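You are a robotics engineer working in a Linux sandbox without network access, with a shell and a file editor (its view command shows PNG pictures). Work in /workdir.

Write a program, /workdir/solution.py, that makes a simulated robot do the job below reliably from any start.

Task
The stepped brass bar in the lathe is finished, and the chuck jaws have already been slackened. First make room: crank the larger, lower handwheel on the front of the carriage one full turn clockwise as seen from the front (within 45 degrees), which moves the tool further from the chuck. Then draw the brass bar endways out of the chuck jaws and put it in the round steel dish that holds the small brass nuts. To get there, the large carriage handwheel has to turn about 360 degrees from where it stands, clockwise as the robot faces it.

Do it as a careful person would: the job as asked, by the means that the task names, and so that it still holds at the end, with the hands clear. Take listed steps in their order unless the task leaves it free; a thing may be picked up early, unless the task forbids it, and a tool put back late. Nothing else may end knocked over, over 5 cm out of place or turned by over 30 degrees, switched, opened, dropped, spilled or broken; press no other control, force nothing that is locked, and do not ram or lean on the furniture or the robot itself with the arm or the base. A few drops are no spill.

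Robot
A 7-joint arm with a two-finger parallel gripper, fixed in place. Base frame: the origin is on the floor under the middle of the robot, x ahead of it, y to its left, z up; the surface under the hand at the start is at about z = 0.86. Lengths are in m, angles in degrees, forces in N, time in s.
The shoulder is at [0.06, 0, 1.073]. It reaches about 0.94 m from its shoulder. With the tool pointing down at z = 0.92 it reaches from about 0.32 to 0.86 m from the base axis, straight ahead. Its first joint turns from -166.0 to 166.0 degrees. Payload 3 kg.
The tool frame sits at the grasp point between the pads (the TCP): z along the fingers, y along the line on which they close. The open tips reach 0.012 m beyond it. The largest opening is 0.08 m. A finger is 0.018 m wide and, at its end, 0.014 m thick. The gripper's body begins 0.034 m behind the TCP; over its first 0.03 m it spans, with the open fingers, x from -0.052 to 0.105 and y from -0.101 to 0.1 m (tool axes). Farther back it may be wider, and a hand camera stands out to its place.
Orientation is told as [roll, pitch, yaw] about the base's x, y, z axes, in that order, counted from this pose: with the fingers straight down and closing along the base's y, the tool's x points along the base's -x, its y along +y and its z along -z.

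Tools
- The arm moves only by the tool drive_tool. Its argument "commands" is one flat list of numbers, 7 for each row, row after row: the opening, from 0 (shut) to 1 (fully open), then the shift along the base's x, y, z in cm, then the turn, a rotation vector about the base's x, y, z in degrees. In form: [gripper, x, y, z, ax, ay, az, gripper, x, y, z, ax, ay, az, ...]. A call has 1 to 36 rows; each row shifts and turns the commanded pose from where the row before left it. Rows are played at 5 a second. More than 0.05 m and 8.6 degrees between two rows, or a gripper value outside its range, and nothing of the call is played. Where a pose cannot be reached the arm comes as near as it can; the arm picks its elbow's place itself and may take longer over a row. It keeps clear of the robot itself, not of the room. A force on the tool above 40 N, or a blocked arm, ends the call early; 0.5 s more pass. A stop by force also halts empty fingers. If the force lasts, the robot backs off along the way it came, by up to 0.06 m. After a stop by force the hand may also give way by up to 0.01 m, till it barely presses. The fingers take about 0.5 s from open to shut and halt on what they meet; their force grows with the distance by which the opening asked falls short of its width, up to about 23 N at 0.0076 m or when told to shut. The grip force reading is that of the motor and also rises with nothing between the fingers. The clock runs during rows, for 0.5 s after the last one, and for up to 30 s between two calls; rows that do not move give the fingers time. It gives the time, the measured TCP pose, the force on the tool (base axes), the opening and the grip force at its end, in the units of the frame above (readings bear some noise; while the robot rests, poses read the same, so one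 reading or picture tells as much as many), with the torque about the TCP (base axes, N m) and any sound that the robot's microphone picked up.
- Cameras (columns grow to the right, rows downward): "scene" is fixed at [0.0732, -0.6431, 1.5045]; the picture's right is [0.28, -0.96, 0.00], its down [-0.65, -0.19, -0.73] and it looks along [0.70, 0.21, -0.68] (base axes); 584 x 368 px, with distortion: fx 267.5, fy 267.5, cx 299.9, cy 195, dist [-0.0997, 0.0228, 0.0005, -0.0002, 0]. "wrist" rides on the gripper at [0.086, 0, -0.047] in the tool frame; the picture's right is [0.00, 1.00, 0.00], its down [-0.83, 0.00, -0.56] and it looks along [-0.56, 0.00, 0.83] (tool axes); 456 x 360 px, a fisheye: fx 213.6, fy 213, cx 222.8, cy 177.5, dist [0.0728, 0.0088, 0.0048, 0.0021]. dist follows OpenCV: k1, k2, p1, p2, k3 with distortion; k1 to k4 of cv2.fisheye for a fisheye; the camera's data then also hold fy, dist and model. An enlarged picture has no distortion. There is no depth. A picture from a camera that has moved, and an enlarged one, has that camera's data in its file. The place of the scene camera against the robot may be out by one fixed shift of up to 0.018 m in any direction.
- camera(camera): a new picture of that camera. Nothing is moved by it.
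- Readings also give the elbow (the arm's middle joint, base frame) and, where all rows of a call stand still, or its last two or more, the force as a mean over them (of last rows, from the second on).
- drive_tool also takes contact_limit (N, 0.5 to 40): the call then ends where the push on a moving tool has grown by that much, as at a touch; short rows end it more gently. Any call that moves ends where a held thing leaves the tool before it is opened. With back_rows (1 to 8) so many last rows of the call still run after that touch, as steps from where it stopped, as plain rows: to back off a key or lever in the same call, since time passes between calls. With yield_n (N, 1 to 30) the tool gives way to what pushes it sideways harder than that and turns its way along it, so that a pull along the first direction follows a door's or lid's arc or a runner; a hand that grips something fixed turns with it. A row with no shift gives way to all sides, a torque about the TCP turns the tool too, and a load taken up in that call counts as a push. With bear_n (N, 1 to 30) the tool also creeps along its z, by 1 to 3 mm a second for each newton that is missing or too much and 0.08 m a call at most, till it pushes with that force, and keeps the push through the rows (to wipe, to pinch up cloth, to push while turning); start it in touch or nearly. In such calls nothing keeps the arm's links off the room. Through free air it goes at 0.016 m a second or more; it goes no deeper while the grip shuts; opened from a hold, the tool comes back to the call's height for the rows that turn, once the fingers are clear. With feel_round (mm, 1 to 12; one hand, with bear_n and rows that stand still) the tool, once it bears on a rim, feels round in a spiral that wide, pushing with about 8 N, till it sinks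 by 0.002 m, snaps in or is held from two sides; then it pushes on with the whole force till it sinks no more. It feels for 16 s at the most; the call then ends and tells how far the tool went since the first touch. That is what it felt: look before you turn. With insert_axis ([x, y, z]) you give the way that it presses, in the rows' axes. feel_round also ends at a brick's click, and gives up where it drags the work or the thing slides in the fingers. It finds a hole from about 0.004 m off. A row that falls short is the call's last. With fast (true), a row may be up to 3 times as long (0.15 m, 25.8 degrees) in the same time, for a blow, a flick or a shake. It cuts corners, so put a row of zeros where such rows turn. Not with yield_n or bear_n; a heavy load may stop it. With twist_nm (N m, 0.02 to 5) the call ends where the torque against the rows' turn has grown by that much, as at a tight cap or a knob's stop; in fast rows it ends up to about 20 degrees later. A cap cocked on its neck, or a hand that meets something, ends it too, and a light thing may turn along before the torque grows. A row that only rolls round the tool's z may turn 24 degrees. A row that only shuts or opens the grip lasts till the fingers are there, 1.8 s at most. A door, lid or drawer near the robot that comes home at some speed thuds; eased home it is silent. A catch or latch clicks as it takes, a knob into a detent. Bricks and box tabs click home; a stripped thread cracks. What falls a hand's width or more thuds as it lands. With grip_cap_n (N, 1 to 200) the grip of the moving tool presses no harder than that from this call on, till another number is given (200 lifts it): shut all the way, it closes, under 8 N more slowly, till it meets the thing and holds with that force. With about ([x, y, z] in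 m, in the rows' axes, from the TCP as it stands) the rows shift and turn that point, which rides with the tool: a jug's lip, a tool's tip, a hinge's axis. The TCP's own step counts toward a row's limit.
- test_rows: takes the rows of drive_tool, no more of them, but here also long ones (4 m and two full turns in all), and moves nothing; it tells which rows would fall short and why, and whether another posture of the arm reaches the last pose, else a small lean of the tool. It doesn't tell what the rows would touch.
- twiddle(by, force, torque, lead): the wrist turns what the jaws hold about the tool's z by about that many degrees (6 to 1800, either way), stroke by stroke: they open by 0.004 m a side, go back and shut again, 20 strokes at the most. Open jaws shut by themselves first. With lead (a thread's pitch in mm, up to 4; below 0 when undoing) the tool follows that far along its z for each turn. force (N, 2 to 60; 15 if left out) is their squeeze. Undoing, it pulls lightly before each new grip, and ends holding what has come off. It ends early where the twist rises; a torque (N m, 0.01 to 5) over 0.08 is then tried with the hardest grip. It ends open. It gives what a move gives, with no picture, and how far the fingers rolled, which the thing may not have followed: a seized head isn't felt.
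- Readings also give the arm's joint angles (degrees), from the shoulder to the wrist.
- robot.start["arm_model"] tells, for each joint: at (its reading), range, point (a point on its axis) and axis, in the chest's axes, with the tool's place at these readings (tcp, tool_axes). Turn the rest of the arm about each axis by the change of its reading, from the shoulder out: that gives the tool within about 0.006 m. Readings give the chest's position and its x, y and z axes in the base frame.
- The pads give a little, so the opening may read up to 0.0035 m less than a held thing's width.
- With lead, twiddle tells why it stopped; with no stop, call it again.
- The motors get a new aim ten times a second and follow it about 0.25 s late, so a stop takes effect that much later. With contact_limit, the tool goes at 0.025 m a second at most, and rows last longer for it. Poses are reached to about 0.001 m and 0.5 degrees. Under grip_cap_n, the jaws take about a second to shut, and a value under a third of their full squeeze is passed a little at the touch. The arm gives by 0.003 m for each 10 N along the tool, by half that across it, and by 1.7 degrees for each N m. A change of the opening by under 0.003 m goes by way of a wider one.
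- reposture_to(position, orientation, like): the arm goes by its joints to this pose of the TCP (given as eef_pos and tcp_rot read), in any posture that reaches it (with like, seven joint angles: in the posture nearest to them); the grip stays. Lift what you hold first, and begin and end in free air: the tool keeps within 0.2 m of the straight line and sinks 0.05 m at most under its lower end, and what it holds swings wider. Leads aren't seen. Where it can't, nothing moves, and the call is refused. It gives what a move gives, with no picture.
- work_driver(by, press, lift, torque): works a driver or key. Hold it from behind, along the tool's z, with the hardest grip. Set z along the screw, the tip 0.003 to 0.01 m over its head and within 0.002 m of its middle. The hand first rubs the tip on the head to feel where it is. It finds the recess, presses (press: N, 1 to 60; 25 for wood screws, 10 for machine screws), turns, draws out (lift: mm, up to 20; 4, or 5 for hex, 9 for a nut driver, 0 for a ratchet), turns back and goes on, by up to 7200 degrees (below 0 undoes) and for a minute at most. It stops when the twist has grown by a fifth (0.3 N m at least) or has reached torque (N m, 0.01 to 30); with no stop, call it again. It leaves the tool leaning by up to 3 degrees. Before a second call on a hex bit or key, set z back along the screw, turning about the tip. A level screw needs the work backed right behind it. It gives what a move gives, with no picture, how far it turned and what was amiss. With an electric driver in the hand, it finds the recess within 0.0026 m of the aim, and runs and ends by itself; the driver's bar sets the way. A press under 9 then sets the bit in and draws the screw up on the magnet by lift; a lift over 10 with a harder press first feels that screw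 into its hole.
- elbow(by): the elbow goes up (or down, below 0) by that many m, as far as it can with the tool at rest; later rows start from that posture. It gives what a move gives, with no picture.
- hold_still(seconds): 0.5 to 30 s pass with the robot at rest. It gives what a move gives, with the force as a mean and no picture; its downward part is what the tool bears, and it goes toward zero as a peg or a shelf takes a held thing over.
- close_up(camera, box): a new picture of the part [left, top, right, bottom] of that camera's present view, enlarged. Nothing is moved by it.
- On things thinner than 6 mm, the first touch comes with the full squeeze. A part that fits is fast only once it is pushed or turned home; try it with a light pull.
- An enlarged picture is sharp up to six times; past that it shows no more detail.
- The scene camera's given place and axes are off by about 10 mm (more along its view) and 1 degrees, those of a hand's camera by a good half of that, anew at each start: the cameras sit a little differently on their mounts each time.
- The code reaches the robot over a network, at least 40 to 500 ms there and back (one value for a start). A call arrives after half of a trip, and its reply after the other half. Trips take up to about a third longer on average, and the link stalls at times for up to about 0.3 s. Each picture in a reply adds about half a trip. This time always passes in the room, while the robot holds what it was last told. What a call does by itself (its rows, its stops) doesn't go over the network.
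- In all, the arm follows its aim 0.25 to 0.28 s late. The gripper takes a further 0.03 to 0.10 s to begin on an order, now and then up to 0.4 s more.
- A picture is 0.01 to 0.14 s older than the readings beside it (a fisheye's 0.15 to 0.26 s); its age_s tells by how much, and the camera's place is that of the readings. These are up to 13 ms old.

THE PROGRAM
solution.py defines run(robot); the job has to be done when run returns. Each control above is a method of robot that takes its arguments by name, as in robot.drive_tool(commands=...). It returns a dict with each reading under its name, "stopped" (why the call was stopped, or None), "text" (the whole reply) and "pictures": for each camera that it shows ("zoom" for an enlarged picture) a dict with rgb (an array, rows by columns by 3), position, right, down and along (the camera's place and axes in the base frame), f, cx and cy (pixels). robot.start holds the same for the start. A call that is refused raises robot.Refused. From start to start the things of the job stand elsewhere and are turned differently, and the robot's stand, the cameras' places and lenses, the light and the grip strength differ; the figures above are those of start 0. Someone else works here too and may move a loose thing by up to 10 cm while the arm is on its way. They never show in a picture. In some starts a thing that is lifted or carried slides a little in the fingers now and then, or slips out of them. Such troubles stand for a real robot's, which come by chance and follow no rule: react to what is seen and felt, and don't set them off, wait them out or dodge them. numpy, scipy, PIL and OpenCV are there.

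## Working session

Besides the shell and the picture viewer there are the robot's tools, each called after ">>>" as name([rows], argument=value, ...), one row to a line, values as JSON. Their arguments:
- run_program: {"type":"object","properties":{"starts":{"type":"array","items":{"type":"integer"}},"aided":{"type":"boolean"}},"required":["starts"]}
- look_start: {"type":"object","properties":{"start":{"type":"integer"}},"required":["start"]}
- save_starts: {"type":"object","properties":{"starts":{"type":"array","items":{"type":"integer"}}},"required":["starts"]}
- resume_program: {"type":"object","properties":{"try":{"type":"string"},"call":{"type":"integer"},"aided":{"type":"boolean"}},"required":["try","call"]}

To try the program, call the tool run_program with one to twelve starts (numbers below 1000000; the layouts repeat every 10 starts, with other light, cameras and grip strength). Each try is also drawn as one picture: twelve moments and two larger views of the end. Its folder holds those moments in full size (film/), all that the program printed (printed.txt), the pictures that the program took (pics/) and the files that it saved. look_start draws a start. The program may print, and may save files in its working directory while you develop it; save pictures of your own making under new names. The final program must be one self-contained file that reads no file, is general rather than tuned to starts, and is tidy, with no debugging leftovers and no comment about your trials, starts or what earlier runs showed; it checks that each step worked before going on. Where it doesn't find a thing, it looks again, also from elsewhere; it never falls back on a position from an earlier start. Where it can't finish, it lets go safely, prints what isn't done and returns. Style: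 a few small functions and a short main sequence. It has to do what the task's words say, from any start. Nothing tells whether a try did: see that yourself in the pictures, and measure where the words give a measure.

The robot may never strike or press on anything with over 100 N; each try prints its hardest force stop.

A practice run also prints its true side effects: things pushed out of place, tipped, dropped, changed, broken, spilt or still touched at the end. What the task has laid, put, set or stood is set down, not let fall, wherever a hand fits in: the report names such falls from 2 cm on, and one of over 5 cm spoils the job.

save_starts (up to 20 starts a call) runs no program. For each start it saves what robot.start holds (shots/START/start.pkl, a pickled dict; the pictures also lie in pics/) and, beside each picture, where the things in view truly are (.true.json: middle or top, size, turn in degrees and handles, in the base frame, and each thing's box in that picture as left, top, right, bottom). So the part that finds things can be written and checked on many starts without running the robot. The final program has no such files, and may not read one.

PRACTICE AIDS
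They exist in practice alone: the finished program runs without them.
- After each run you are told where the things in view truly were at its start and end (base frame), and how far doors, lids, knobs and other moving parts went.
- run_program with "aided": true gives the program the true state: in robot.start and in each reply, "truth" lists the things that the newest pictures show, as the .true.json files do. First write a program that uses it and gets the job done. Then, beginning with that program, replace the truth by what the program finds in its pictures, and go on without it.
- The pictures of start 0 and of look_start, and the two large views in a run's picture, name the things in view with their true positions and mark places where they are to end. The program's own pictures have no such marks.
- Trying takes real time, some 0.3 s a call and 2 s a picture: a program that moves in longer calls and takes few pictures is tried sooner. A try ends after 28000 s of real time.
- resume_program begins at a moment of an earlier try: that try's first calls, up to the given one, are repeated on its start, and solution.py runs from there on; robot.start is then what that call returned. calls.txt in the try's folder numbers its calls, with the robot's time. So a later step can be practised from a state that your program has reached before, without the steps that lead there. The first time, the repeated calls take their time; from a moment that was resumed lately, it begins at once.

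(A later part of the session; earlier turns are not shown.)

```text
truly, parts that move: large carriage handwheel turns from 0 (shut) to 360 (open) degrees: 1890 at the start, 1889.5 to 2250.9 on the way, 2250.9 at the end; tool post lever turns from 0 (shut) to 90 (open) degrees: 0 at the start, 0 to 0 on the way, 0 at the end; cross slide handwheel turns from 0 (shut) to 360 (open) degrees: 0 at the start, 0 to 0.2 on the way, 0.2 at the end; chuck jaw slides from -1 (shut) to 9 (open) mm: 0.8 at the start, 0.8 to 1.2 on the way, 1.2 at the end; direction switch turns from -45 (shut) to 45 (open) degrees: 45 at the start, 45 to 45 on the way, 45 at the end; top slide slides from -8 (shut) to 30 (open) mm: -0 at the start, -0 to -0 on the way, -0 at the end; lathe chuck turns from 0 (shut) to 360 (open) degrees: -0 at the start, -0 to -0 on the way, -0 at the end; red stop button slides from 0 (shut) to 5 (open) mm: -0 at the start, -0 to -0 on the way, -0 at the end

start 9787: the program ran to its end; ended at 177 s after 124 calls; force stops 0; side effects: none; picture: runs/040_start9787/film.png
truly, at the start (base frame, m): large carriage handwheel middle [0.676, 0.196, 0.92], turned to 1890.0 degrees (shut 0.0, open 360.0); stepped brass bar middle [0.627, 0.447, 1.051], turned 45.0 degrees; steel parts dish middle [0.215, 0.412, 0.881], turned -165.0 degrees; tool post lever middle [0.709, 0.242, 1.101], turned to 0.0 degrees (shut 0.0, open 90.0); cross slide handwheel middle [0.662, 0.161, 0.998], turned to 0.0 degrees (shut 0.0, open 360.0); direction switch middle [0.429, 0.451, 0.985], turned to 45.0 degrees (shut -45.0, open 45.0); swarf-covered tool holder middle [0.705, 0.3, 1.073], turned -45.0 degrees
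truly, at the end (base frame, m): large carriage handwheel middle [0.69, 0.182, 0.92], turned to 2252.2 degrees (shut 0.0, open 360.0); stepped brass bar middle [0.206, 0.413, 0.878], turned 83.0 degrees; steel parts dish middle [0.215, 0.412, 0.881], turned -165.0 degrees; speed dial middle [0.375, 0.505, 0.987], turned to 40.0 degrees (shut -120.0, open 120.0); spare union nut middle [0.231, 0.432, 0.878], turned -96.0 degrees; spare union nut middle [0.239, 0.403, 0.878], turned -119.0 degrees; spare union nut middle [0.2, 0.433, 0.878], turned -73.0 degrees; spare union nut middle [0.214, 0.386, 0.878], turned -142.0 degrees; spare union nut middle [0.19, 0.405, 0.878], turned -165.0 degrees; green start button middle [0.372, 0.51, 0.932], slid to -0.0 (shut 0.0, open 0.005); direction switch middle [0.429, 0.451, 0.985], turned to 45.0 degrees (shut -45.0, open 45.0); red isolator switch middle [0.174, 0.59, 0.93], turned to 90.0 degrees (shut 0.0, open 90.0); red stop button middle [0.427, 0.453, 0.932], slid to -0.0 (shut 0.0, open 0.005); belt door middle [0.405, 0.676, 1.015], turned to 0.0 degrees (shut 0.0, open 88.0); black rubber mat middle [0.506, 0.578, 1.127], turned -45.0 degrees; chuck key middle [0.084, 0.663, 0.866], turned 137.0 degrees
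truly, parts that move: large carriage handwheel turns from 0 (shut) to 360 (open) degrees: 1890 at the start, 1889.2 to 2252.2 on the way, 2252.2 at the end; tool post lever turns from 0 (shut) to 90 (open) degrees: 0 at the start, 0 to 0 on the way, 0 at the end; cross slide handwheel turns from 0 (shut) to 360 (open) degrees: 0 at the start, 0 to 0.2 on the way, 0.2 at the end; direction switch turns from -45 (shut) to 45 (open) degrees: 45 at the start, 45 to 45 on the way, 45 at the end; chuck jaw slides from -1 (shut) to 9 (open) mm: 0.8 at the start, 0.8 to 0.8 on the way, 0.8 at the end; lathe chuck turns from 0 (shut) to 360 (open) degrees: -0 at the start, -0 to -0 on the way, 0 at the end; red stop button slides from 0 (shut) to 5 (open) mm: -0 at the start, -0 to -0 on the way, -0 at the end; speed dial turns from -120 (shut) to 120 (open) degrees: 40 at the start, 40 to 40 on the way, 40 at the end

start 333338: the program ran to its end; ended at 177 s after 124 calls; force stops 0; side effects: none; picture: runs/040_start333338/film.png
truly, at the start (base frame, m): large carriage handwheel middle [0.428, 0.514, 0.92], turned to 1890.0 degrees (shut 0.0, open 360.0); stepped brass bar middle [0.379, 0.766, 1.051], turned 45.0 degrees; steel parts dish middle [0.15, 0.481, 0.881], turned 69.0 degrees; tool post lever middle [0.461, 0.561, 1.101], turned to 0.0 degrees (shut 0.0, open 90.0); cross slide handwheel middle [0.414, 0.48, 0.998], turned to 0.0 degrees (shut 0.0, open 360.0); swarf-covered tool holder middle [0.458, 0.618, 1.073], turned -45.0 degrees; top slide middle [0.491, 0.565, 1.038], slid to -0.0 (shut -0.008, open 0.03); small top slide handwheel middle [0.569, 0.486, 1.033], turned to 0.0 degrees (shut 0.0, open 360.0); cross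 slide middle [0.506, 0.569, 1.004], slid to 0.0 (shut -0.02, open 0.012); feed lever middle [0.492, 0.455, 0.93], turned to 0.0 degrees (shut 0.0, open 50.0); spare union nut middle [0.157, 0.456, 0.878], turned 138.0 degrees; spare union nut middle [0.176, 0.48, 0.878], turned 161.0 degrees; spare union nut middle [0.128, 0.466, 0.878], turned 115.0 degrees; spare union nut middle [0.159, 0.505, 0.878], turned 69.0 degrees; spare union nut middle [0.13, 0.497, 0.878], turned 92.0 degrees; tailstock quill middle [0.62, 0.526, 1.052], slid to 0.0 (shut 0.0, open 0.036)
truly, at the end (base frame, m): large carriage handwheel middle [0.442, 0.5, 0.92], turned to 2250.8 degrees (shut 0.0, open 360.0); stepped brass bar middle [0.155, 0.481, 0.878], turned 118.0 degrees; steel parts dish middle [0.15, 0.481, 0.881], turned 69.0 degrees; spare union nut middle [0.159, 0.505, 0.878], turned 69.0 degrees; spare union nut middle [0.176, 0.48, 0.878], turned 161.0 degrees; spare union nut middle [0.13, 0.497, 0.878], turned 92.0 degrees; spare union nut middle [0.157, 0.456, 0.878], turned 138.0 degrees; spare union nut middle [0.128, 0.466, 0.878], turned 115.0 degrees; cross slide handwheel middle [0.428, 0.466, 0.998], turned to 0.2 degrees (shut 0.0, open 360.0); direction switch middle [0.182, 0.769, 0.985], turned to 45.0 degrees (shut -45.0, open 45.0); red stop button middle [0.18, 0.771, 0.932], slid to -0.0 (shut 0.0, open 0.005); swarf-covered tool holder middle [0.472, 0.604, 1.073], turned -45.0 degrees; chuck jaw middle [0.362, 0.751, 1.045], slid to 0.0013 (shut -0.001, open 0.009); tool post lever middle [0.475, 0.547, 1.101], turned to 0.0 degrees (shut 0.0, open 90.0); speed dial middle [0.128, 0.824, 0.987], turned to 40.0 degrees (shut -120.0, open 120.0);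 top slide middle [0.505, 0.55, 1.038], slid to -0.0 (shut -0.008, open 0.03)
truly, parts that move: large carriage handwheel turns from 0 (shut) to 360 (open) degrees: 1890 at the start, 1889.4 to 2250.8 on the way, 2250.8 at the end; tool post lever turns from 0 (shut) to 90 (open) degrees: 0 at the start, 0 to 0 on the way, 0 at the end; cross slide handwheel turns from 0 (shut) to 360 (open) degrees: 0 at the start, 0 to 0.2 on the way, 0.2 at the end; top slide slides from -8 (shut) to 30 (open) mm: -0 at the start, -0 to -0 on the way, -0 at the end; small top slide handwheel turns from 0 (shut) to 360 (open) degrees: 0 at the start, 0 to 0 on the way, 0 at the end; cross slide slides from -20 (shut) to 12 (open) mm: 0 at the start, 0 to 0 on the way, 0 at the end; feed lever turns from 0 (shut) to 50 (open) degrees: 0 at the start, 0 to 0.1 on the way, 0.1 at the end; tailstock quill slides from 0 (shut) to 36 (open) mm: 0 at the start, 0 to 0 on the way, 0 at the end

start 72459: the program ran to its end; ended at 202 s after 124 calls; force stops 0; side effects: none; picture: runs/040_start72459/film.png
truly, at the start (base frame, m): large carriage handwheel middle [0.373, -0.64, 0.92], turned to 1890.0 degrees (shut 0.0, open 360.0); stepped brass bar middle [0.624, -0.591, 1.051], turned -45.0 degrees; steel parts dish middle [0.519, -0.172, 0.881], turned 12.0 degrees; cross slide handwheel middle [0.338, -0.626, 0.998], turned to 0.0 degrees (shut 0.0, open 360.0); tool post lever middle [0.419, -0.673, 1.101], turned to 0.0 degrees (shut 0.0, open 90.0); top slide middle [0.423, -0.703, 1.038], slid to -0.0 (shut -0.008, open 0.03); feed lever middle [0.313, -0.704, 0.93], turned to 0.0 degrees (shut 0.0, open 50.0); swarf-covered tool holder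 middle [0.476, -0.67, 1.073], turned -135.0 degrees; small top slide handwheel middle [0.344, -0.782, 1.033], turned to 0.0 degrees (shut 0.0, open 360.0); cross slide middle [0.428, -0.719, 1.004], slid to 0.0 (shut -0.02, open 0.012)
truly, at the end (base frame, m): large carriage handwheel middle [0.359, -0.654, 0.92], turned to 2249.8 degrees (shut 0.0, open 360.0); stepped brass bar middle [0.516, -0.176, 0.878], turned 84.0 degrees; steel parts dish middle [0.519, -0.172, 0.881], turned 12.0 degrees; spare union nut middle [0.532, -0.195, 0.878], turned 104.0 degrees; spare union nut middle [0.544, -0.167, 0.878], turned 12.0 degrees; spare union nut middle [0.502, -0.192, 0.878], turned 81.0 degrees; spare union nut middle [0.522, -0.147, 0.878], turned 35.0 degrees; spare union nut middle [0.495, -0.162, 0.878], turned 58.0 degrees; speed dial middle [0.682, -0.34, 0.987], turned to 40.0 degrees (shut -120.0, open 120.0); direction switch middle [0.628, -0.394, 0.985], turned to 45.0 degrees (shut -45.0, open 45.0); green start button middle [0.687, -0.336, 0.932], slid to -0.0 (shut 0.0, open 0.005); red stop button middle [0.63, -0.392, 0.932], slid to -0.0 (shut 0.0, open 0.005); red isolator switch middle [0.767, -0.138, 0.93], turned to 90.0 degrees (shut 0.0, open 90.0); black rubber mat middle [0.755, -0.47, 1.127], turned -135.0 degrees; belt door middle [0.853, -0.369, 1.015], turned to 0.0 degrees (shut 0.0, open 88.0); chuck key middle [0.84, -0.048, 0.866], turned 47.0 degrees
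truly, parts that move: large carriage handwheel turns from 0 (shut) to 360 (open) degrees: 1890 at the start, 1890 to 2249.8 on the way, 2249.8 at the end; cross slide handwheel turns from 0 (shut) to 360 (open) degrees: 0 at the start, 0 to 0.2 on the way, 0.2 at the end; tool post lever turns from 0 (shut) to 90 (open) degrees: 0 at the start, 0 to 0 on the way, 0 at the end; top slide slides from -8 (shut) to 30 (open) mm: -0 at the start, -0 to -0 on the way, -0 at the end; feed lever turns from 0 (shut) to 50 (open) degrees: 0 at the start, 0 to 0.1 on the way, 0.1 at the end; small top slide handwheel turns from 0 (shut) to 360 (open) degrees: 0 at the start, 0 to 0 on the way, 0 at the end; cross slide slides from -20 (shut) to 12 (open) mm: 0 at the start, 0 to 0 on the way, 0 at the end; direction switch turns from -45 (shut) to 45 (open) degrees: 45 at the start, 45 to 45 on the way, 45 at the end

start 15152: the program ran to its end; ended at 215 s after 125 calls; force stops 0; side effects: none; picture: runs/040_start15152/film.png
truly, at the start (base frame, m): large carriage handwheel middle [0.64, 0.231, 0.92], turned to 1890.0 degrees (shut 0.0, open 360.0); stepped brass bar middle [0.592, 0.483, 1.051], turned 45.0 degrees; steel parts dish middle [0.296, 0.218, 0.881], turned -35.0 degrees; tool post lever middle [0.673, 0.278, 1.101], turned to 0.0 degrees (shut 0.0, open 90.0); chuck jaw middle [0.574, 0.469, 1.045], slid to 0.0008 (shut -0.001, open 0.009); direction switch middle [0.394, 0.486, 0.985], turned to 45.0 degrees (shut -45.0, open 45.0); chuck jaw middle [0.594, 0.488, 1.075], slid to 0.0008 (shut -0.001, open 0.009); swarf-covered tool holder middle [0.67, 0.335, 1.073], turned -45.0 degrees; lathe chuck middle [0.564, 0.511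, 1.052], turned to -0.0 degrees (shut 0.0, open 360.0); black rubber mat middle [0.47, 0.613, 1.127], turned -45.0 degrees; cross slide handwheel middle [0.626, 0.197, 0.998], turned to 0.0 degrees (shut 0.0, open 360.0); speed dial middle [0.34, 0.541, 0.987], turned to 40.0 degrees (shut -120.0, open 120.0); red stop button middle [0.392, 0.488, 0.932], slid to -0.0 (shut 0.0, open 0.005); top slide middle [0.703, 0.282, 1.038], slid to -0.0 (shut -0.008, open 0.03); spare union nut middle [0.316, 0.233, 0.878], turned -12.0 degrees; spare union nut middle [0.317, 0.203, 0.878], turned -35.0 degrees
truly, at the end (base frame, m): large carriage handwheel middle [0.654, 0.217, 0.92], turned to 2252.5 degrees (shut 0.0, open 360.0); stepped brass bar middle [0.612, 0.463, 1.048], turned 45.0 degrees; steel parts dish middle [0.296, 0.218, 0.881], turned -35.0 degrees; chuck jaw middle [0.594, 0.488, 1.075], slid to 0.0009 (shut -0.001, open 0.009); chuck jaw middle [0.574, 0.469, 1.045], slid to 0.0009 (shut -0.001, open 0.009); chuck jaw middle [0.602, 0.497, 1.036], slid to 0.0009 (shut -0.001, open 0.009); lathe chuck middle [0.564, 0.511, 1.052], turned to 0.1 degrees (shut 0.0, open 360.0); swarf-covered tool holder middle [0.684, 0.321, 1.073], turned -45.0 degrees; black rubber mat middle [0.47, 0.613, 1.127], turned -45.0 degrees; tool post lever middle [0.688, 0.264, 1.101], turned to 0.0 degrees (shut 0.0, open 90.0); top slide middle [0.718, 0.267, 1.038], slid to -0.0 (shut -0.008, open 0.03); cross slide middle [0.733, 0.272, 1.004], slid to 0.0 (shut -0.02, open 0.012); direction switch middle [0.394, 0.486, 0.985], turned to 45.0 degrees (shut -45.0, open 45.0); lathe carriage middle [0.76, 0.285, 0.967], slid to 0.1251 (shut -0.024, open 0.13); red stop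 button middle [0.392, 0.488, 0.932], slid to -0.0 (shut 0.0, open 0.005); cross slide handwheel middle [0.64, 0.183, 0.998], turned to 0.2 degrees (shut 0.0, open 360.0)
truly, parts that move: large carriage handwheel turns from 0 (shut) to 360 (open) degrees: 1890 at the start, 1889.3 to 2252.5 on the way, 2252.5 at the end; tool post lever turns from 0 (shut) to 90 (open) degrees: 0 at the start, 0 to 0 on the way, 0 at the end; chuck jaw slides from -1 (shut) to 9 (open) mm: 0.8 at the start, 0.8 to 0.9 on the way, 0.9 at the end; direction switch turns from -45 (shut) to 45 (open) degrees: 45 at the start, 45 to 45 on the way, 45 at the end; lathe chuck turns from 0 (shut) to 360 (open) degrees: -0 at the start, -0 to 0.1 on the way, 0.1 at the end; cross slide handwheel turns from 0 (shut) to 360 (open) degrees: 0 at the start, 0 to 0.2 on the way, 0.2 at the end; speed dial turns from -120 (shut) to 120 (open) degrees: 40 at the start, 40 to 40 on the way, 40 at the end; red stop button slides from 0 (shut) to 5 (open) mm: -0 at the start, -0 to -0 on the way, -0 at the end
Not done: draw the bar out of the chuck; lay the bar in the dish. Reason: the bar is stuck in the chuck.

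start 880014: the program ran to its end; ended at 187 s after 127 calls; force stops 0; side effects: none; picture: runs/040_start880014/film.png
truly, at the start (base frame, m): large carriage handwheel middle [0.569, 0.302, 0.92], turned to 1890.0 degrees (shut 0.0, open 360.0); stepped brass bar middle [0.521, 0.553, 1.051], turned 45.0 degrees; steel parts dish middle [0.243, 0.255, 0.881], turned -143.0 degrees; tool post lever middle [0.603, 0.349, 1.101], turned to 0.0 degrees (shut 0.0, open 90.0); cross slide handwheel middle [0.555, 0.268, 0.998], turned to 0.0 degrees (shut 0.0, open 360.0); top slide middle [0.633, 0.352, 1.038], slid to -0.0 (shut -0.008, open 0.03); swarf-covered tool holder middle [0.599, 0.406, 1.073], turned -45.0 degrees; small top slide handwheel middle [0.711, 0.273, 1.033], turned to 0.0 degrees (shut 0.0, open 360.0); cross slide middle [0.648, 0.357, 1.004], slid to 0.0 (shut -0.02, open 0.012); tailstock quill middle [0.761, 0.314, 1.052], slid to 0.0 (shut 0.0, open 0.036); feed lever middle [0.633, 0.243, 0.93], turned to 0.0 degrees (shut 0.0, open 50.0); tailstock clamp lever middle [0.808, 0.193, 1.043], turned to 0.0 degrees (shut 0.0, open 60.0); lathe carriage middle [0.675, 0.37, 0.967], slid to 0.105 (shut -0.024, open 0.13); chuck jaw middle [0.504, 0.539, 1.045], slid to 0.0008 (shut -0.001, open 0.009); chuck jaw middle [0.523, 0.559, 1.075], slid to 0.0008 (shut -0.001, open 0.009)
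truly, at the end (base frame, m): large carriage handwheel middle [0.584, 0.288, 0.92], turned to 2251.1 degrees (shut 0.0, open 360.0); stepped brass bar middle [0.236, 0.252, 0.878], turned 1.0 degrees; steel parts dish middle [0.243, 0.255, 0.881], turned -143.0 degrees; spare union nut middle [0.25, 0.28, 0.878], turned -74.0 degrees; spare union nut middle [0.269, 0.256, 0.878], turned -97.0 degrees; spare union nut middle [0.221, 0.27, 0.878], turned -51.0 degrees; spare union nut middle [0.251, 0.231, 0.878], turned -120.0 degrees; spare union nut middle [0.222, 0.24, 0.878], turned -143.0 degrees; direction switch middle [0.323, 0.557, 0.985], turned to 45.0 degrees (shut -45.0, open 45.0); red stop button middle [0.321, 0.559, 0.932], slid to -0.0 (shut 0.0, open 0.005); cross slide handwheel middle [0.57, 0.253, 0.998], turned to 0.2 degrees (shut 0.0, open 360.0); speed dial middle [0.269, 0.611, 0.987], turned to 40.0 degrees (shut -120.0, open 120.0); swarf-covered tool holder middle [0.613, 0.391, 1.073], turned -45.0 degrees; tool post lever middle [0.617, 0.334, 1.101], turned to 0.0 degrees (shut 0.0, open 90.0); green start button middle [0.266, 0.616, 0.932], slid to -0.0 (shut 0.0, open 0.005); lathe chuck middle [0.493, 0.581, 1.052], turned to 0.2 degrees (shut 0.0, open 360.0)
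truly, parts that move: large carriage handwheel turns from 0 (shut) to 360 (open) degrees: 1890 at the start, 1889.5 to 2251.1 on the way, 2251.1 at the end; tool post lever turns from 0 (shut) to 90 (open) degrees: 0 at the start, 0 to 0 on the way, 0 at the end; cross slide handwheel turns from 0 (shut) to 360 (open) degrees: 0 at the start, 0 to 0.2 on the way, 0.2 at the end; top slide slides from -8 (shut) to 30 (open) mm: -0 at the start, -0 to -0 on the way, -0 at the end; small top slide handwheel turns from 0 (shut) to 360 (open) degrees: 0 at the start, 0 to 0 on the way, 0 at the end; cross slide slides from -20 (shut) to 12 (open) mm: 0 at the start, 0 to 0 on the way, 0 at the end; tailstock quill slides from 0 (shut) to 36 (open) mm: 0 at the start, 0 to 0 on the way, 0 at the end; feed lever turns from 0 (shut) to 50 (open) degrees: 0 at the start, 0 to 0.1 on the way, 0.1 at the end
```

```bash
cd /workdir; cat dev/main.py
```

```text
"""Cranks the lathe's carriage back one turn, then moves the brass bar from the chuck to the dish.

The lathe's frame has its origin on the floor under the large handwheel's pivot, x pointing into
the lathe and y along the bed towards the chuck. Lengths are in m, angles in degrees.
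"""
from contextlib import suppress
from itertools import combinations, product

import cv2
import numpy as np
from scipy import ndimage
from scipy.optimize import least_squares
from scipy.spatial.transform import Rotation

X, Y, Z = np.eye(3)
DOWN = np.diag([-1.0, 1.0, -1.0])
FULL_OPENING = 0.08
FINGERTIP = 0.012

BENCH = 0.86
TRAY_FRONT = -0.094
STOP_BUTTON = np.array([-0.013, 0.357, 0.932])
BUTTON_SPACING = 0.08
WHEEL = np.array([-0.0237, 0.0, 0.918])
SMALL_WHEEL = np.array([-0.0571, -0.0131, 0.9974])
HANDLE_RADIUS = 0.034
HANDLE_GRIP = -0.055
TRAVEL_PER_TURN = 0.02
BAR_TIP = np.array([0.124, 0.1725, 1.051])
BAR_LENGTH = 0.08
CHUCK_FACE = 0.0443
DISH_RIM = 0.901
DISH_RADIUS = 0.0735
NUT_TOP = 0.883

# Hand postures that keep the camera off the small wheel and the gripper off the tray. Columns:
# handle angle, dip, lean, heading, and the handle's place between the pads (tool x, tool z).
CRANK_POSTURES = np.array([
    (0, 9, -3, 5, 0.001, 0.003),
    (30, 9, 3, 5, 0.0, 0.003),
    (60, 12, 18, 5, 0.0, 0.003),
    (90, 20, 27, 5, -0.001, 0.004),
    (120, 25, 23, 12, -0.0015, 0.005),
    (150, 28, 20, 19, -0.0025, 0.006),
    (165, 35, 26, 20, -0.003, 0.006),
    (180, 36, 23, 20, -0.0025, 0.006),
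    (210, 33, 16, 14, -0.001, 0.005),
    (240, 26, 9, 8, 0.0, 0.004),
    (270, 17, 3, 5, 0.0, 0.003),
    (315, 11, -3, 5, 0.0, 0.003),
])


class GiveUp(Exception):
    """A step could not be completed."""


class Dropped(GiveUp):
    """The bar is no longer between the fingers."""


def turn(axis, degrees):
    return Rotation.from_rotvec(np.radians(degrees) * axis).as_matrix()


def bearing(vector):
    return np.degrees(np.arctan2(vector[1], vector[0]))


def wrapped(degrees):
    return (degrees + 180) % 360 - 180


def unit(vectors):
    return vectors / np.linalg.norm(vectors, axis=-1, keepdims=True)


class Frame:
    """An upright frame: an origin and a yaw in the base frame."""

    def __init__(self, origin, yaw=0.0):
        self.origin, self.yaw, self.axes = np.asarray(origin, float), yaw, turn(Z, yaw)

    def __call__(self, points):
        return self.origin + np.asarray(points) @ self.axes.T

    def local(self, points):
        return (points - self.origin) @ self.axes

    def shifted(self, offset):
        return Frame(self(offset), self.yaw)


class View:
    """A picture together with the camera that took it."""

    def __init__(self, picture, position=None):
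        self.picture = picture
        self.rgb = np.asarray(picture["rgb"], np.float32)
        self.position = np.array(picture["position"] if position is None else position, float)
        axes = np.column_stack([picture[name] for name in ("right", "down", "along")])
        self.axes = Rotation.from_matrix(axes).as_matrix()
        self.centre = np.array([picture["cx"], picture["cy"]])
        self.focal = np.array([picture["f"], picture.get("fy", picture["f"])])

    def corrected(self, error):
        """The same view with the camera's mounting error (shift, rotation vector) taken out."""
        view = View(self.picture, self.position + self.axes @ error[:3])
        view.axes = self.axes @ Rotation.from_rotvec(error[3:]).as_matrix()
        return view

    def lens(self, rays):
        """Pixels at which rays, given in the camera's axes, are seen."""
        if self.picture.get("model") != "fisheye":
            return self.centre + self.focal * rays[..., :2] / np.maximum(rays[..., 2:], 1e-4)
        side = np.linalg.norm(rays[..., :2], axis=-1, keepdims=True) + 1e-9
        angle = np.arctan2(side, rays[..., 2:])
        radius = angle * np.polyval([*self.picture["dist"][::-1], 1], angle ** 2)
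        return self.centre + self.focal * rays[..., :2] * radius / side

    def pixels(self, points):
        return self.lens((points - self.position) @ self.axes)

    def colours(self, points):
        """Red, green and blue at these points; zero outside the picture."""
        u, v = np.moveaxis(self.pixels(points), -1, 0)
        return [ndimage.map_coordinates(self.rgb[..., k], [v, u], order=1) for k in range(3)]

    def yellowness(self, points):
        _, green, blue = self.colours(points)
        return np.log((green + 8) / (blue + 8))


class Arm:
    """Moves the tool to absolute poses and takes pictures with the hand camera."""

    def __init__(self, robot):
        self.robot, self.opening = robot, FULL_OPENING
        self.read(robot.start, resync=True)
        self.camera = View(robot.start["pictures"]["wrist"])
        self.mount = (self.camera.position - self.position) @ self.axes, self.axes.T @ self.camera.axes
        self.camera_error = np.zeros(6)

    def read(self, reply, resync=False):
        self.position, self.width = np.array(reply["eef_pos"]), reply["gripper_width"]
        self.axes = Rotation.from_euler("xyz", reply["tcp_rot"], degrees=True).as_matrix() @ DOWN
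        self.joints, self.force = reply["joint angles"], np.array(reply["force"])
        self.stopped = bool(reply.get("stopped"))
        arrived = not self.stopped and "out of reach" not in reply.get("text", "")
        if resync or not arrived:
            self.aim = self.position, self.axes
        return arrived

    def rows(self, poses, step):
        rows, (position, axes) = [], self.aim
        for next_position, next_axes in poses:
            shift = next_position - position
            spin = Rotation.from_matrix(next_axes @ axes.T).as_rotvec(degrees=True)
            count = int(max(np.linalg.norm(shift) / step, np.linalg.norm(spin) / 8)) + 1
            row = [self.opening / FULL_OPENING, *(100 * shift / count), *(spin / count)]
            rows += [[float(value) for value in row]] * count
            position, axes = next_position, next_axes
        return rows

    def reaches(self, poses):
        rows = self.rows(poses, 0.04)[:36]
        return "would fall short" not in self.robot.test_rows(commands=sum(rows, []))["text"]

    def follow(self, poses, step=0.04, **limits):
        """Goes through the poses; tells whether it did so without being stopped."""
        rows, self.aim = self.rows(poses, step), poses[-1]
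        for first in range(0, len(rows), 36):
            reply = self.robot.drive_tool(commands=sum(rows[first:first + 36], []), **limits)
            if not self.read(reply):
                return False
        return True

    def move(self, position, axes=None, **limits):
        return self.follow([(position, self.aim[1] if axes is None else axes)], **limits)

    def travel(self, position, axes=None, **limits):
        """A move through free air, which nothing may stop."""
        self.move(position, axes, **limits)
        if self.stopped:
            raise GiveUp("the arm was stopped on its way")

    def fingers(self, opening, **limits):
        self.opening = opening
        self.follow([self.aim], **limits)

    def holds_bar(self):
        return self.opening == 0 and 0.003 < self.width < 0.013

    def carry(self, position, axes=None, **limits):
        """A move during which shut fingers must keep the bar; tells whether it arrived."""
        arrived = self.move(position, axes, **limits)
        if self.opening == 0 and not arrived:
            self.fingers(0)
        if self.opening == 0 and not self.holds_bar():
            raise Dropped("the bar is not between the fingers")
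        return arrived

    def reposture(self, position, axes, like):
        angles = Rotation.from_matrix(axes @ DOWN).as_euler("xyz", degrees=True)
        self.aim = position, axes
        self.read(self.robot.reposture_to(position=position.tolist(), orientation=angles.tolist(),
                                          like=[float(angle) for angle in like]))

    def look(self, target=None, half=130):
        """The hand camera's whole picture, or an enlarged part of it around a point."""
        self.read(self.robot.hold_still(seconds=0.5))
        if target is None:
            picture = self.robot.camera(camera="wrist")["pictures"]["wrist"]
        else:
            ray = ((target - self.position) @ self.axes - self.mount[0]) @ self.mount[1]
            size = np.array(self.camera.rgb.shape[1::-1])
            u, v = np.clip(self.camera.lens(ray), half, size - half).astype(int).tolist()
            box = [u - half, v - half, u + half, v + half]
            picture = self.robot.close_up(camera="wrist", box=box)["pictures"]["zoom"]
        return View(picture, self.position + self.axes @ self.mount[0]).corrected(self.camera_error)

    def facing(self, eye, target, roll=0.0):
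        """The tool pose that puts the hand camera at the eye point, looking at the target."""
        along = unit(target - eye)
        right = unit(np.cross(Z, along))
        camera = turn(along, roll) @ np.column_stack([right, np.cross(along, right), along])
        axes = camera @ self.mount[1].T
        return eye - axes @ self.mount[0], axes


def grid(centre, half, step):
    """A level square of points around a centre."""
    line = np.arange(-half, half + step / 2, step)
    x, y = np.meshgrid(line, line, indexing="ij")
    return centre + np.stack([x, y, 0 * x], -1)


def find_tray_edge(views):
    """A frame on the line where the wooden bench meets the front of the lathe's blue tray."""
    found = []
    for view in views:
        points = grid(np.r_[view.position[:2], BENCH + 0.003], 0.7, 0.003)
        red, _, blue = view.colours(points)
        tray, wood = blue > 1.35 * red + 5, red > 1.15 * blue + 3
        found.append(points[ndimage.maximum_filter(tray, 7) & ndimage.maximum_filter(wood, 7)])
    points, best = np.vstack(found), (0,)
    for yaw in np.arange(-180, 180, 0.5):
        counts, edges = np.histogram(points @ turn(Z, yaw)[:, 0], np.arange(0.2, 1.2, 0.004))
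        best = max(best, (counts.max(), yaw, edges[counts.argmax()] + 0.002))
    if best[0] < 60:
        return None
    edge = Frame(turn(Z, best[1]) @ [best[2], 0, 0], best[1])
    for band in (0.02, 0.012, 0.012):
        x, y, _ = edge.local(points).T
        slope, offset = np.polyfit(y[abs(x) < band], x[abs(x) < band], 1)
        edge = Frame(edge([offset, 0, 0]), edge.yaw - np.degrees(np.arctan(slope)))
    return edge


def find_lathe(views):
    """The lathe's frame, roughly: from the tray's edge and the red and green buttons behind it."""
    edge = find_tray_edge(views)
    if edge is None:
        return None
    y = np.arange(-1, 1, 0.002)
    x = STOP_BUTTON[0] - TRAY_FRONT + np.arange(-0.012, 0.013, 0.002)
    spots = np.stack(np.meshgrid(x, y, STOP_BUTTON[2]), -1)[:, :, 0]
    score = 0
    for view in views:
        red, green, blue = ndimage.gaussian_filter(view.colours(edge(spots)), (0, 2, 2))
        redness = ((red - np.maximum(green, blue)) / (red + 20)).max(1)
        red, green, blue = ndimage.gaussian_filter(view.colours(edge(spots + BUTTON_SPACING * Y)), (0, 2, 2))
        greenness = ((green - (red + blue) / 2) / (green + 20)).max(1)
        score = score + np.clip(redness - 0.2, 0, 1) * np.clip(greenness - 0.1, 0, 1)
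    if score.max() < 0.01:
        return None
    return edge.shifted([-TRAY_FRONT, y[score.argmax()] - STOP_BUTTON[1], 0])


def camera_error(views):
    """The hand camera's mounting error, from features that several views share."""
    sift, features, pairs = cv2.SIFT_create(contrastThreshold=0.01), [], []
    for view in views:
        keys, codes = sift.detectAndCompute(cv2.cvtColor(view.rgb.astype(np.uint8), cv2.COLOR_RGB2GRAY), None)
        flat = (np.array([key.pt for key in keys]) - view.centre) / view.focal
        features.append((view, unit(np.c_[flat, np.ones(len(flat))]), codes))
    for (one, rays, codes), (other, other_rays, other_codes) in combinations(features, 2):
        matches = [best for best, second in cv2.BFMatcher().knnMatch(codes, other_codes, 2)
                   if best.distance < 0.7 * second.distance]
        if len(matches) > 12:
            pairs.append((one, rays[[match.queryIdx for match in matches]],
                          other, other_rays[[match.trainIdx for match in matches]]))

    def misses(error):
        spin, out = Rotation.from_rotvec(error[3:]).as_matrix(), [0.02 * error]
        for one, rays, other, other_rays in pairs:
            base = one.position - other.position + (one.axes - other.axes) @ error[:3]
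            a, b = rays @ (one.axes @ spin).T, other_rays @ (other.axes @ spin).T
            plane_a, plane_b = np.cross(base, a), np.cross(base, b)
            out.append((plane_a * b).sum(1) / np.sqrt((plane_a ** 2 + plane_b ** 2).sum(1)))
        return np.concatenate(out)

    error = np.zeros(6)
    for scale in (0.02, 0.005, 0.001):
        fit = least_squares(misses, error, loss="cauchy", f_scale=scale, x_scale=0.01)
        error = fit.x
    return error if (abs(fit.fun) < 0.002).sum() > 150 else None


def ring(centre, axis, radius, thickness=0.0):
    """A hoop as a tube: points on its middle line, its direction there, and half its thickness."""
    spokes = np.array([turn(axis, angle) @ np.roll(axis, 1) for angle in range(0, 360, 6)])
    return centre + radius * spokes, np.cross(axis, spokes), thickness


def rod(start, end, thickness=0.0, count=12):
    points = np.linspace(start, end, count)
    return points, np.tile(unit(points[-1] - points[0]), (count, 1)), thickness


def outline_strength(views, frame, tubes, offsets, blur):
    """How sharply the pictures change across the tubes' outlines, for each offset of the tubes."""
    strengths = []
    for view, (middles, directions, thickness) in product(views, tubes):
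        middles, directions = frame(middles), directions @ frame.axes.T
        across = np.cross(directions, middles - view.position)
        half = thickness / np.sqrt(1 - thickness ** 2 / (across ** 2).sum(1, keepdims=True))
        middles = middles + (offsets @ frame.axes.T)[:, None]
        for side in (unit(across), -unit(across)):
            outside, inside = (np.array(view.colours(middles + side * (half + step))) for step in (blur, -blur))
            contrast = abs(outside - inside).sum(0) / ((outside + inside).sum(0) + 30)
            strengths.append(np.minimum(contrast, 0.3) * (outside.any(0) & inside.any(0)))
    return np.hstack(strengths).mean(1)


def fit_outline(views, frame, tubes, reach):
    """The frame, shifted by up to reach along its axes, in which the tubes fit the pictures best."""
    for step in (0.0015, 0.0004):
        offsets = np.array(list(product(*(step * np.arange(-n, n + 1) for n in np.ceil(np.array(reach) / step)))))
        strength = outline_strength(views, frame, tubes, offsets, max(step, 0.0007))
        frame, reach = frame.shifted(offsets[strength.argmax()]), np.minimum(reach, 0.0015)
    return frame, strength.max()
< truncated lines 344-383 >
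...core, bar = max(found, key=lambda pair: pair[0])
    return bar if score > 0.09 else None


def bar_slide(arm, view, dish):
    """How far the held bar has slid towards the camera, from where its brass ends against the dish."""
    reach = np.arange(0.012, 0.072, 0.001)
    along = view.yellowness(arm.position + (np.outer(reach, X) + 0.007 * Z) @ arm.axes.T)
    steel = np.median(view.yellowness(grid(dish(NUT_TOP * Z), 0.04, 0.004)))
    return reach[np.cumsum(along - steel - 0.12).argmax()] - BAR_LENGTH / 2


def locate_lathe(arm):
    """Looks around from above until the lathe is seen."""
    views = [arm.camera]
    edge, lathe = find_tray_edge(views), find_lathe(views)
    directions = ([edge.yaw] if edge else []) + [0, 50, 100, 0, -50, -100]
    arm.travel(np.r_[arm.position[:2], max(arm.position[2], 1.28)])
    while lathe is None:
        if not directions:
            raise GiveUp("the lathe was not found")
        heading = turn(Z, directions.pop(0))
        arm.travel(heading @ [0.42, 0, 1.3], heading @ DOWN)
        views.append(arm.look())
        lathe = find_lathe(views)
    return lathe


def survey(arm, lathe):
    """Calibrates the hand camera on views of the bench, and finds the lathe more exactly."""
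    views = []
    for place in (lathe, lathe.shifted([0.03, 0.08, 0.02])):
        for eye, target, roll in (([-0.25, 0.2, 1.25], [-0.08, 0.2, BENCH], 0),
                                  ([-0.27, 0.05, 1.2], [-0.08, 0.1, BENCH], 60),
                                  ([-0.18, 0.15, 1.2], [-0.06, 0.1, BENCH], -60),
                                  ([-0.32, 0.1, 1.1], [-0.03, 0.05, 0.9], 0)):
            arm.travel(*arm.facing(place(eye), place(target), roll))
            views.append(arm.look(place(target)))
        error = camera_error(views)
        if error is not None:
            arm.camera_error = error
            return find_lathe([view.corrected(error) for view in views]) or lathe
    raise GiveUp("the hand camera could not be calibrated")


def level_hand(lathe, dip, heading, lean=0):
    """Fingers towards the lathe's front with the camera on top, headed as the wrist's range allows."""
    heading = max(heading, wrapped(bearing(lathe.origin) - lathe.yaw) + 17)
    return (lathe.axes @ turn(Z, heading) @ turn(Y, dip) @ turn(X, -lean)
            @ turn(Y, -90) @ turn(Z, 180) @ DOWN)


def see_wheel(arm, carriage, reach):
    """The carriage's frame and the handle's angle, from the front of the large wheel."""
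    rims = [ring(WHEEL, X, 0.0365, 0.004), ring(SMALL_WHEEL, X, 0.026, 0.004)]
    for places in (((-0.19, -0.11, 0.94), (-0.19, -0.03, 0.94)), ((-0.2, -0.13, 0.96), (-0.18, -0.05, 0.96))):
        views = []
        for place, heading in zip(places, (30, 10)):
            arm.travel(carriage(place), level_hand(carriage, 10, heading))
            views.append(arm.look(carriage([-0.03, 0, 0.945]), 90))
        found, strength = fit_outline(views, carriage, rims, reach)
        if strength > 0.09:
            return found, handle_angle(views, found)
        reach = np.maximum(reach, 0.016)
    raise GiveUp("the carriage handwheel was not found")


def crank_pose(lathe, start, angle, middle):
    """The tool's pose on the handle at this angle, within the stroke that passes `middle`."""
    def posture(at):
        return [np.interp(at, CRANK_POSTURES[:, 0], column, period=360) for column in CRANK_POSTURES.T[1:]]
    dip, lean, _, x, z = posture(angle)
    axes = level_hand(lathe, dip, posture(middle)[2], lean)
    rolled = 0.0055 * np.radians(angle - middle) * np.sin(np.radians(middle))
    handle = lathe(handle_spot(angle) - TRAVEL_PER_TURN * (angle - start) / 360 * Y)
    return handle - axes @ [x + rolled, 0, z], axes


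def clear_of_handle(lathe, position, axes):
    """The pose from which the open fingers slide onto the handle."""
    return position - 0.075 * unit(lathe.axes @ X + axes[2, 2] * Z), axes


def work_handle(arm, lathe, start, angle):
    """Turns the wheel on to one turn past its start. The handle doesn't revolve, hence short strokes."""
    stops = np.linspace(angle, start + 360, int(np.ceil((start + 360 - angle) / 30)) + 1)
    arm.fingers(0.028)
    first = crank_pose(lathe, start, angle, stops[:2].mean())
    if arm.move(*clear_of_handle(lathe, *first)) and arm.move(*first, contact_limit=6):
        for begin, end in zip(stops, stops[1:]):
            poses = [crank_pose(lathe, start, at, (begin + end) / 2) for at in np.linspace(begin, end + 3, 8)]
            if not arm.move(*poses[0]):
                break
            arm.fingers(0, grip_cap_n=6)
            going = 0.010 < arm.width < 0.025 and arm.follow(poses[1:]) and np.linalg.norm(arm.force) < 15
            arm.fingers(0.028)
            if not going:
                break
    arm.move(*clear_of_handle(lathe, *arm.aim), step=0.015)


def crank(arm, lathe):
    """Cranks the large wheel one turn clockwise; returns the lathe's exact frame."""
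    arm.travel(lathe([-0.2, 0.05, 1.25]), lathe.axes @ DOWN)
    arm.reposture(lathe([-0.15, 0, 1.12]), level_hand(lathe, 20, 25),
                  [bearing(lathe.origin) + 10, 10, -25, 135, 130, 60, 38])
    lathe, start = see_wheel(arm, lathe, [0.007, 0.008, 0.004])
    turned = 0
    for _ in range(8):
        work_handle(arm, lathe, start, start + turned)
        carriage, angle = see_wheel(arm, lathe.shifted(-TRAVEL_PER_TURN / 2 * Y), [0.002, 0.016, 0.002])
        by_travel = -360 * lathe.local(carriage.origin)[1] / TRAVEL_PER_TURN
        turned = by_travel + wrapped(angle - start - by_travel)
        if turned > 340:
            break
    arm.travel(lathe([-0.17, 0, 1.15]), level_hand(lathe, 20, 25))
    if abs(turned - 360) > 40:
        raise GiveUp(f"the handwheel has turned {turned:.0f} degrees")
    return lathe


def hand_over_chuck(lathe, lean, tilt):
    """Fingers down and closing across the bar, the camera on the chuck's side."""
    return lathe.axes @ turn(Y, -tilt) @ turn(X, lean) @ turn(Z, -90) @ DOWN


def see_bar_tip(arm, lathe):
    """A frame at the tip of the bar in the chuck."""
    bar = [rod(0.0015 * Y, 0.0165 * Y, 0.003), ring(-0.0005 * Y, Y, 0.003)]
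    chuck = [rod((CHUCK_FACE + 0.003) * Y, (CHUCK_FACE + 0.028) * Y, 0.055, 30), ring(CHUCK_FACE * Y, Y, 0.055)]
    guess = lathe.shifted(BAR_TIP)
    for reach, back in ((0.004, 0.0425), (0.012, 0.06)):
        views = []
        for x, tilt in ((-0.144, 45), (-0.039, 16)):
            arm.travel(guess([x, -back, 0.14]), hand_over_chuck(lathe, 5, tilt))
            views.append(arm.look(guess(0.0275 * Y), 70))
        tip, _ = fit_outline(views, guess, bar + chuck, [reach, reach, 0])
        if fit_outline(views, tip, bar, [0.001] * 3)[1] > 0.11:
            return tip
    raise GiveUp("the bar was not found in the chuck")


def pull_bar(arm, grip, goal):
    """Grips the bar and pulls it to the goal, giving way to side loads where it catches."""
    arm.fingers(0.022)
    if not any(arm.move(grip, contact_limit=5) for _ in range(2)):
        raise GiveUp("the fingers met something on their way to the bar")
    arm.fingers(0, grip_cap_n=200)
    for _ in range(8):
        give = np.clip(0.0004 * arm.force @ arm.axes[:, 1], -0.002, 0.002) * arm.axes[:, 1]
        goal = goal + give
        arm.carry(arm.aim[0] + give)
        if arm.carry(goal, contact_limit=20):
            return
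    arm.move(grip, contact_limit=20)
    arm.fingers(0.022)
    raise GiveUp("the bar is stuck in the chuck")


def draw_bar(arm, lathe):
    """Draws the bar part way by its free end, then all the way with a grip at its middle."""
    direction, axes = bearing(lathe(BAR_TIP)), hand_over_chuck(lathe, 10, 16)
    arm.reposture(lathe([-0.05, 0.1, 1.25]), axes, [direction, 10, 0, 95, 5, 65, direction - lathe.yaw + 85])
    for _ in range(3):
        arm.fingers(0.03)
        grip = see_bar_tip(arm, lathe).shifted(0.0135 * Y - 0.005 * axes[:, 2] @ lathe.axes)
        arm.travel(grip.origin - 0.05 * axes[:, 2], axes)
        with suppress(Dropped):
            pull_bar(arm, grip.origin, grip(-0.026 * Y))
            break
    else:
        raise GiveUp("the fingers got no hold on the bar")
    pull_bar(arm, grip.origin, grip(-0.058 * Y))


def withdraw(arm, lathe):
    """Takes the hand straight up, then out in front of the lathe."""
    x, y, _ = lathe.local(arm.aim[0])
    for place in (lathe([x, y, 1.105]), lathe([min(x, -0.15), y, 1.105])):
        if not any(arm.carry(place) or not arm.stopped for _ in range(2)):
            raise GiveUp("the hand could not be withdrawn")


def dish_rim():
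    return [ring(DISH_RIM * Z, Z, DISH_RADIUS, 0.0008)]


def see_dish(arm, lathe):
    """The dish's frame and a close view of it."""
    offsets = np.array(list(product(np.arange(-0.44, -0.145, 0.005), np.arange(-0.3, 0.3, 0.005), [0])))
    for y in (0.3, 0.1, 0.45, -0.1):
        arm.carry(lathe([-0.26, y, 1.14]), lathe.axes @ DOWN)
        strength = outline_strength([arm.look()], lathe.shifted(y * Y), dish_rim(), offsets, 0.005)
        dish = lathe.shifted(y * Y + offsets[strength.argmax()])
        arm.carry(dish([0.045, 0, 1.045]))
        view = arm.look(dish(NUT_TOP * Z), 110)
        dish, strength = fit_outline([view], dish, dish_rim(), [0.01, 0.01, 0])
        if strength > 0.09 and 200 < len(brass_spots(view, dish)) < 2000:
            return dish, view
    raise GiveUp("the dish with the nuts was not found")


def release_pose(arm, dish, nuts):
    """The tool's pose that lays the bar clear of nuts and wall, with the fingertips just above the nuts."""
    poses = []
    for yaw, side, lean in product(range(-100, 101, 4), (-1, 1), (0, 10, 20)):
        chord = Frame(dish.origin, bearing(dish.origin) + yaw)
        offsets = side * np.arange(0, 0.039, 0.0005)
        room = abs(chord.local(nuts)[:, 1:2] - offsets).min(0) - abs(offsets) / 5
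        position = chord([0, offsets[room.argmax()], NUT_TOP + 0.002 + FINGERTIP + 0.0001 * lean])
        poses.append((room.max() - lean / 5000, position, chord.axes @ turn(Y, lean) @ DOWN))
    for _, position, axes in sorted(poses, key=lambda pose: -pose[0]):
        if arm.reaches([(position + 0.05 * Z, axes), (position, axes)]):
            return position, axes
    raise GiveUp("the dish is out of reach")


def lay_in_dish(arm, lathe):
    """Lowers the bar into the dish, after a last look at where the dish stands and how the bar sits."""
    for touch in (3, 5, 7, 9, 11):
        withdraw(arm, lathe)
        dish, view = see_dish(arm, lathe)
        position, axes = release_pose(arm, dish, brass_spots(view, dish))
        if not arm.carry(position + 0.05 * Z, axes):
            continue
        view = arm.look(dish(NUT_TOP * Z))
        again, strength = fit_outline([view], dish, dish_rim(), [0.008, 0.008, 0])
        if strength < 0.08 or np.linalg.norm(again.origin - dish.origin) > 0.005:
            continue
        position = position - bar_slide(arm, view, dish) * axes[:, 0]
        if not (arm.carry(position + 0.05 * Z) and arm.carry(position, contact_limit=touch)):
            arm.carry(arm.aim[0] + 0.002 * Z)
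        if arm.position[2] < position[2] + 0.01:
            arm.fingers(0.014)
            arm.travel(arm.aim[0] + 0.04 * Z, step=0.01)
            return
    raise GiveUp("the bar could not be lowered into the dish")


def search_bench(arm, lathe):
    """Looks for the fallen bar on the bench and the tray. The views overlap because of glare."""
    for y in (0.15, 0.35, 0.05, 0.25, -0.1):
        spot = lathe([-0.21, y, BENCH + 0.006])
        arm.travel(*arm.facing(lathe([-0.27, y, 1.2]), spot))
        bar = find_bar(arm.look(spot), spot, 0.21)
        if bar:
            arm.travel(*arm.facing(bar.origin + lathe.axes @ [-0.09, 0, 0.25], bar.origin))
            bar = find_bar(arm.look(bar.origin, 80), bar.origin, 0.04)
        if bar:
            return bar
    raise GiveUp("the bar was not found in the dish or on the bench")


def has_room(lathe, dish, position, axes):
    """Whether the hand, lowered here, keeps off the dish and the lathe's carriage, bed and headstock."""
    fingers = [*product((-0.012, 0.012), (-0.036, 0, 0.036), [0])]
    body = [*product((-0.03, 0.03), (-0.1, 0, 0.1), [0]), (-0.055, 0, 0), (0.12, 0, 0)]
    from_dish = np.linalg.norm(dish.local(position + np.array(fingers) @ axes.T)[:, :2], axis=1)
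    x, y, _ = lathe.local(position + np.array(body) @ axes.T).T
    front = np.interp(y, [0.05, 0.07, 0.25, 0.27, 0.54, 0.56], [-0.1, 0, 0, -0.045, -0.045, -0.16])
    return from_dish.min() > DISH_RADIUS + 0.002 and (x < front).all()


def pick_up(arm, lathe, dish, bar):
    """Grips the bar where it lies on the bench or on the tray, as near its middle as there is room."""
    floor = BENCH + (0.002 if lathe.local(bar.origin)[0] > TRAY_FRONT else 0)
    outward = bearing(bar.origin)
    yaws = sorted(wrapped(bar.yaw - outward + np.array([0, 180])), key=abs)
    for slide, yaw in product((0, 0.01, -0.01, 0.02, -0.02), yaws):
        grip, axes = np.r_[bar(slide * X)[:2], floor + 0.002 + FINGERTIP], turn(Z, outward + yaw) @ DOWN
        above = np.r_[grip[:2], arm.aim[0][2]]
        if abs(yaw) < 130 and has_room(lathe, dish, grip, axes) and arm.reaches([(above, axes), (grip, axes)]):
            arm.fingers(0.024)
            arm.travel(above, axes)
            arm.travel(grip + 0.06 * Z)
            arm.move(grip, contact_limit=3)
            arm.fingers(0)
            return
    raise GiveUp("the bar has fallen where the hand has no room")


def deliver(arm, lathe):
    """Lays the bar in the dish and sees that it lies there; a fallen bar is picked up again."""
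    for _ in range(5):
        with suppress(Dropped):
            lay_in_dish(arm, lathe)
        arm.fingers(FULL_OPENING)
        withdraw(arm, lathe)
        dish, view = see_dish(arm, lathe)
        bar = find_bar(view, dish((NUT_TOP - 0.005) * Z), 0.06) or search_bench(arm, lathe)
        if np.linalg.norm(dish.local(bar.origin)[:2]) < DISH_RADIUS - 0.01:
            return
        pick_up(arm, lathe, dish, bar)
    raise GiveUp("the bar did not stay in the fingers")


def let_go(arm, lathe):
    """Sets a held bar down on the free bench, opens the fingers and lifts the hand."""
    if arm.holds_bar():
        with suppress(GiveUp):
            withdraw(arm, lathe)
            arm.travel(lathe([-0.21, 0.02, 1.0]), lathe.axes @ DOWN)
            arm.move(lathe([-0.21, 0.02, BENCH + 0.004 + FINGERTIP]), contact_limit=3)
    arm.fingers(0.03)
    arm.move(arm.aim[0] + 0.08 * Z, contact_limit=5)


def run(robot):
    arm, lathe = Arm(robot), None
    to_do = ["crank the handwheel one turn", "draw the bar out of the chuck", "lay the bar in the dish"]
    try:
        lathe = crank(arm, survey(arm, locate_lathe(arm)))
        to_do.pop(0)
        draw_bar(arm, lathe)
        to_do.pop(0)
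        deliver(arm, lathe)
    except (GiveUp, robot.Refused) as trouble:
        let_go(arm, lathe)
        print(f"Not done: {'; '.join(to_do)}. Reason: {trouble}.")
```

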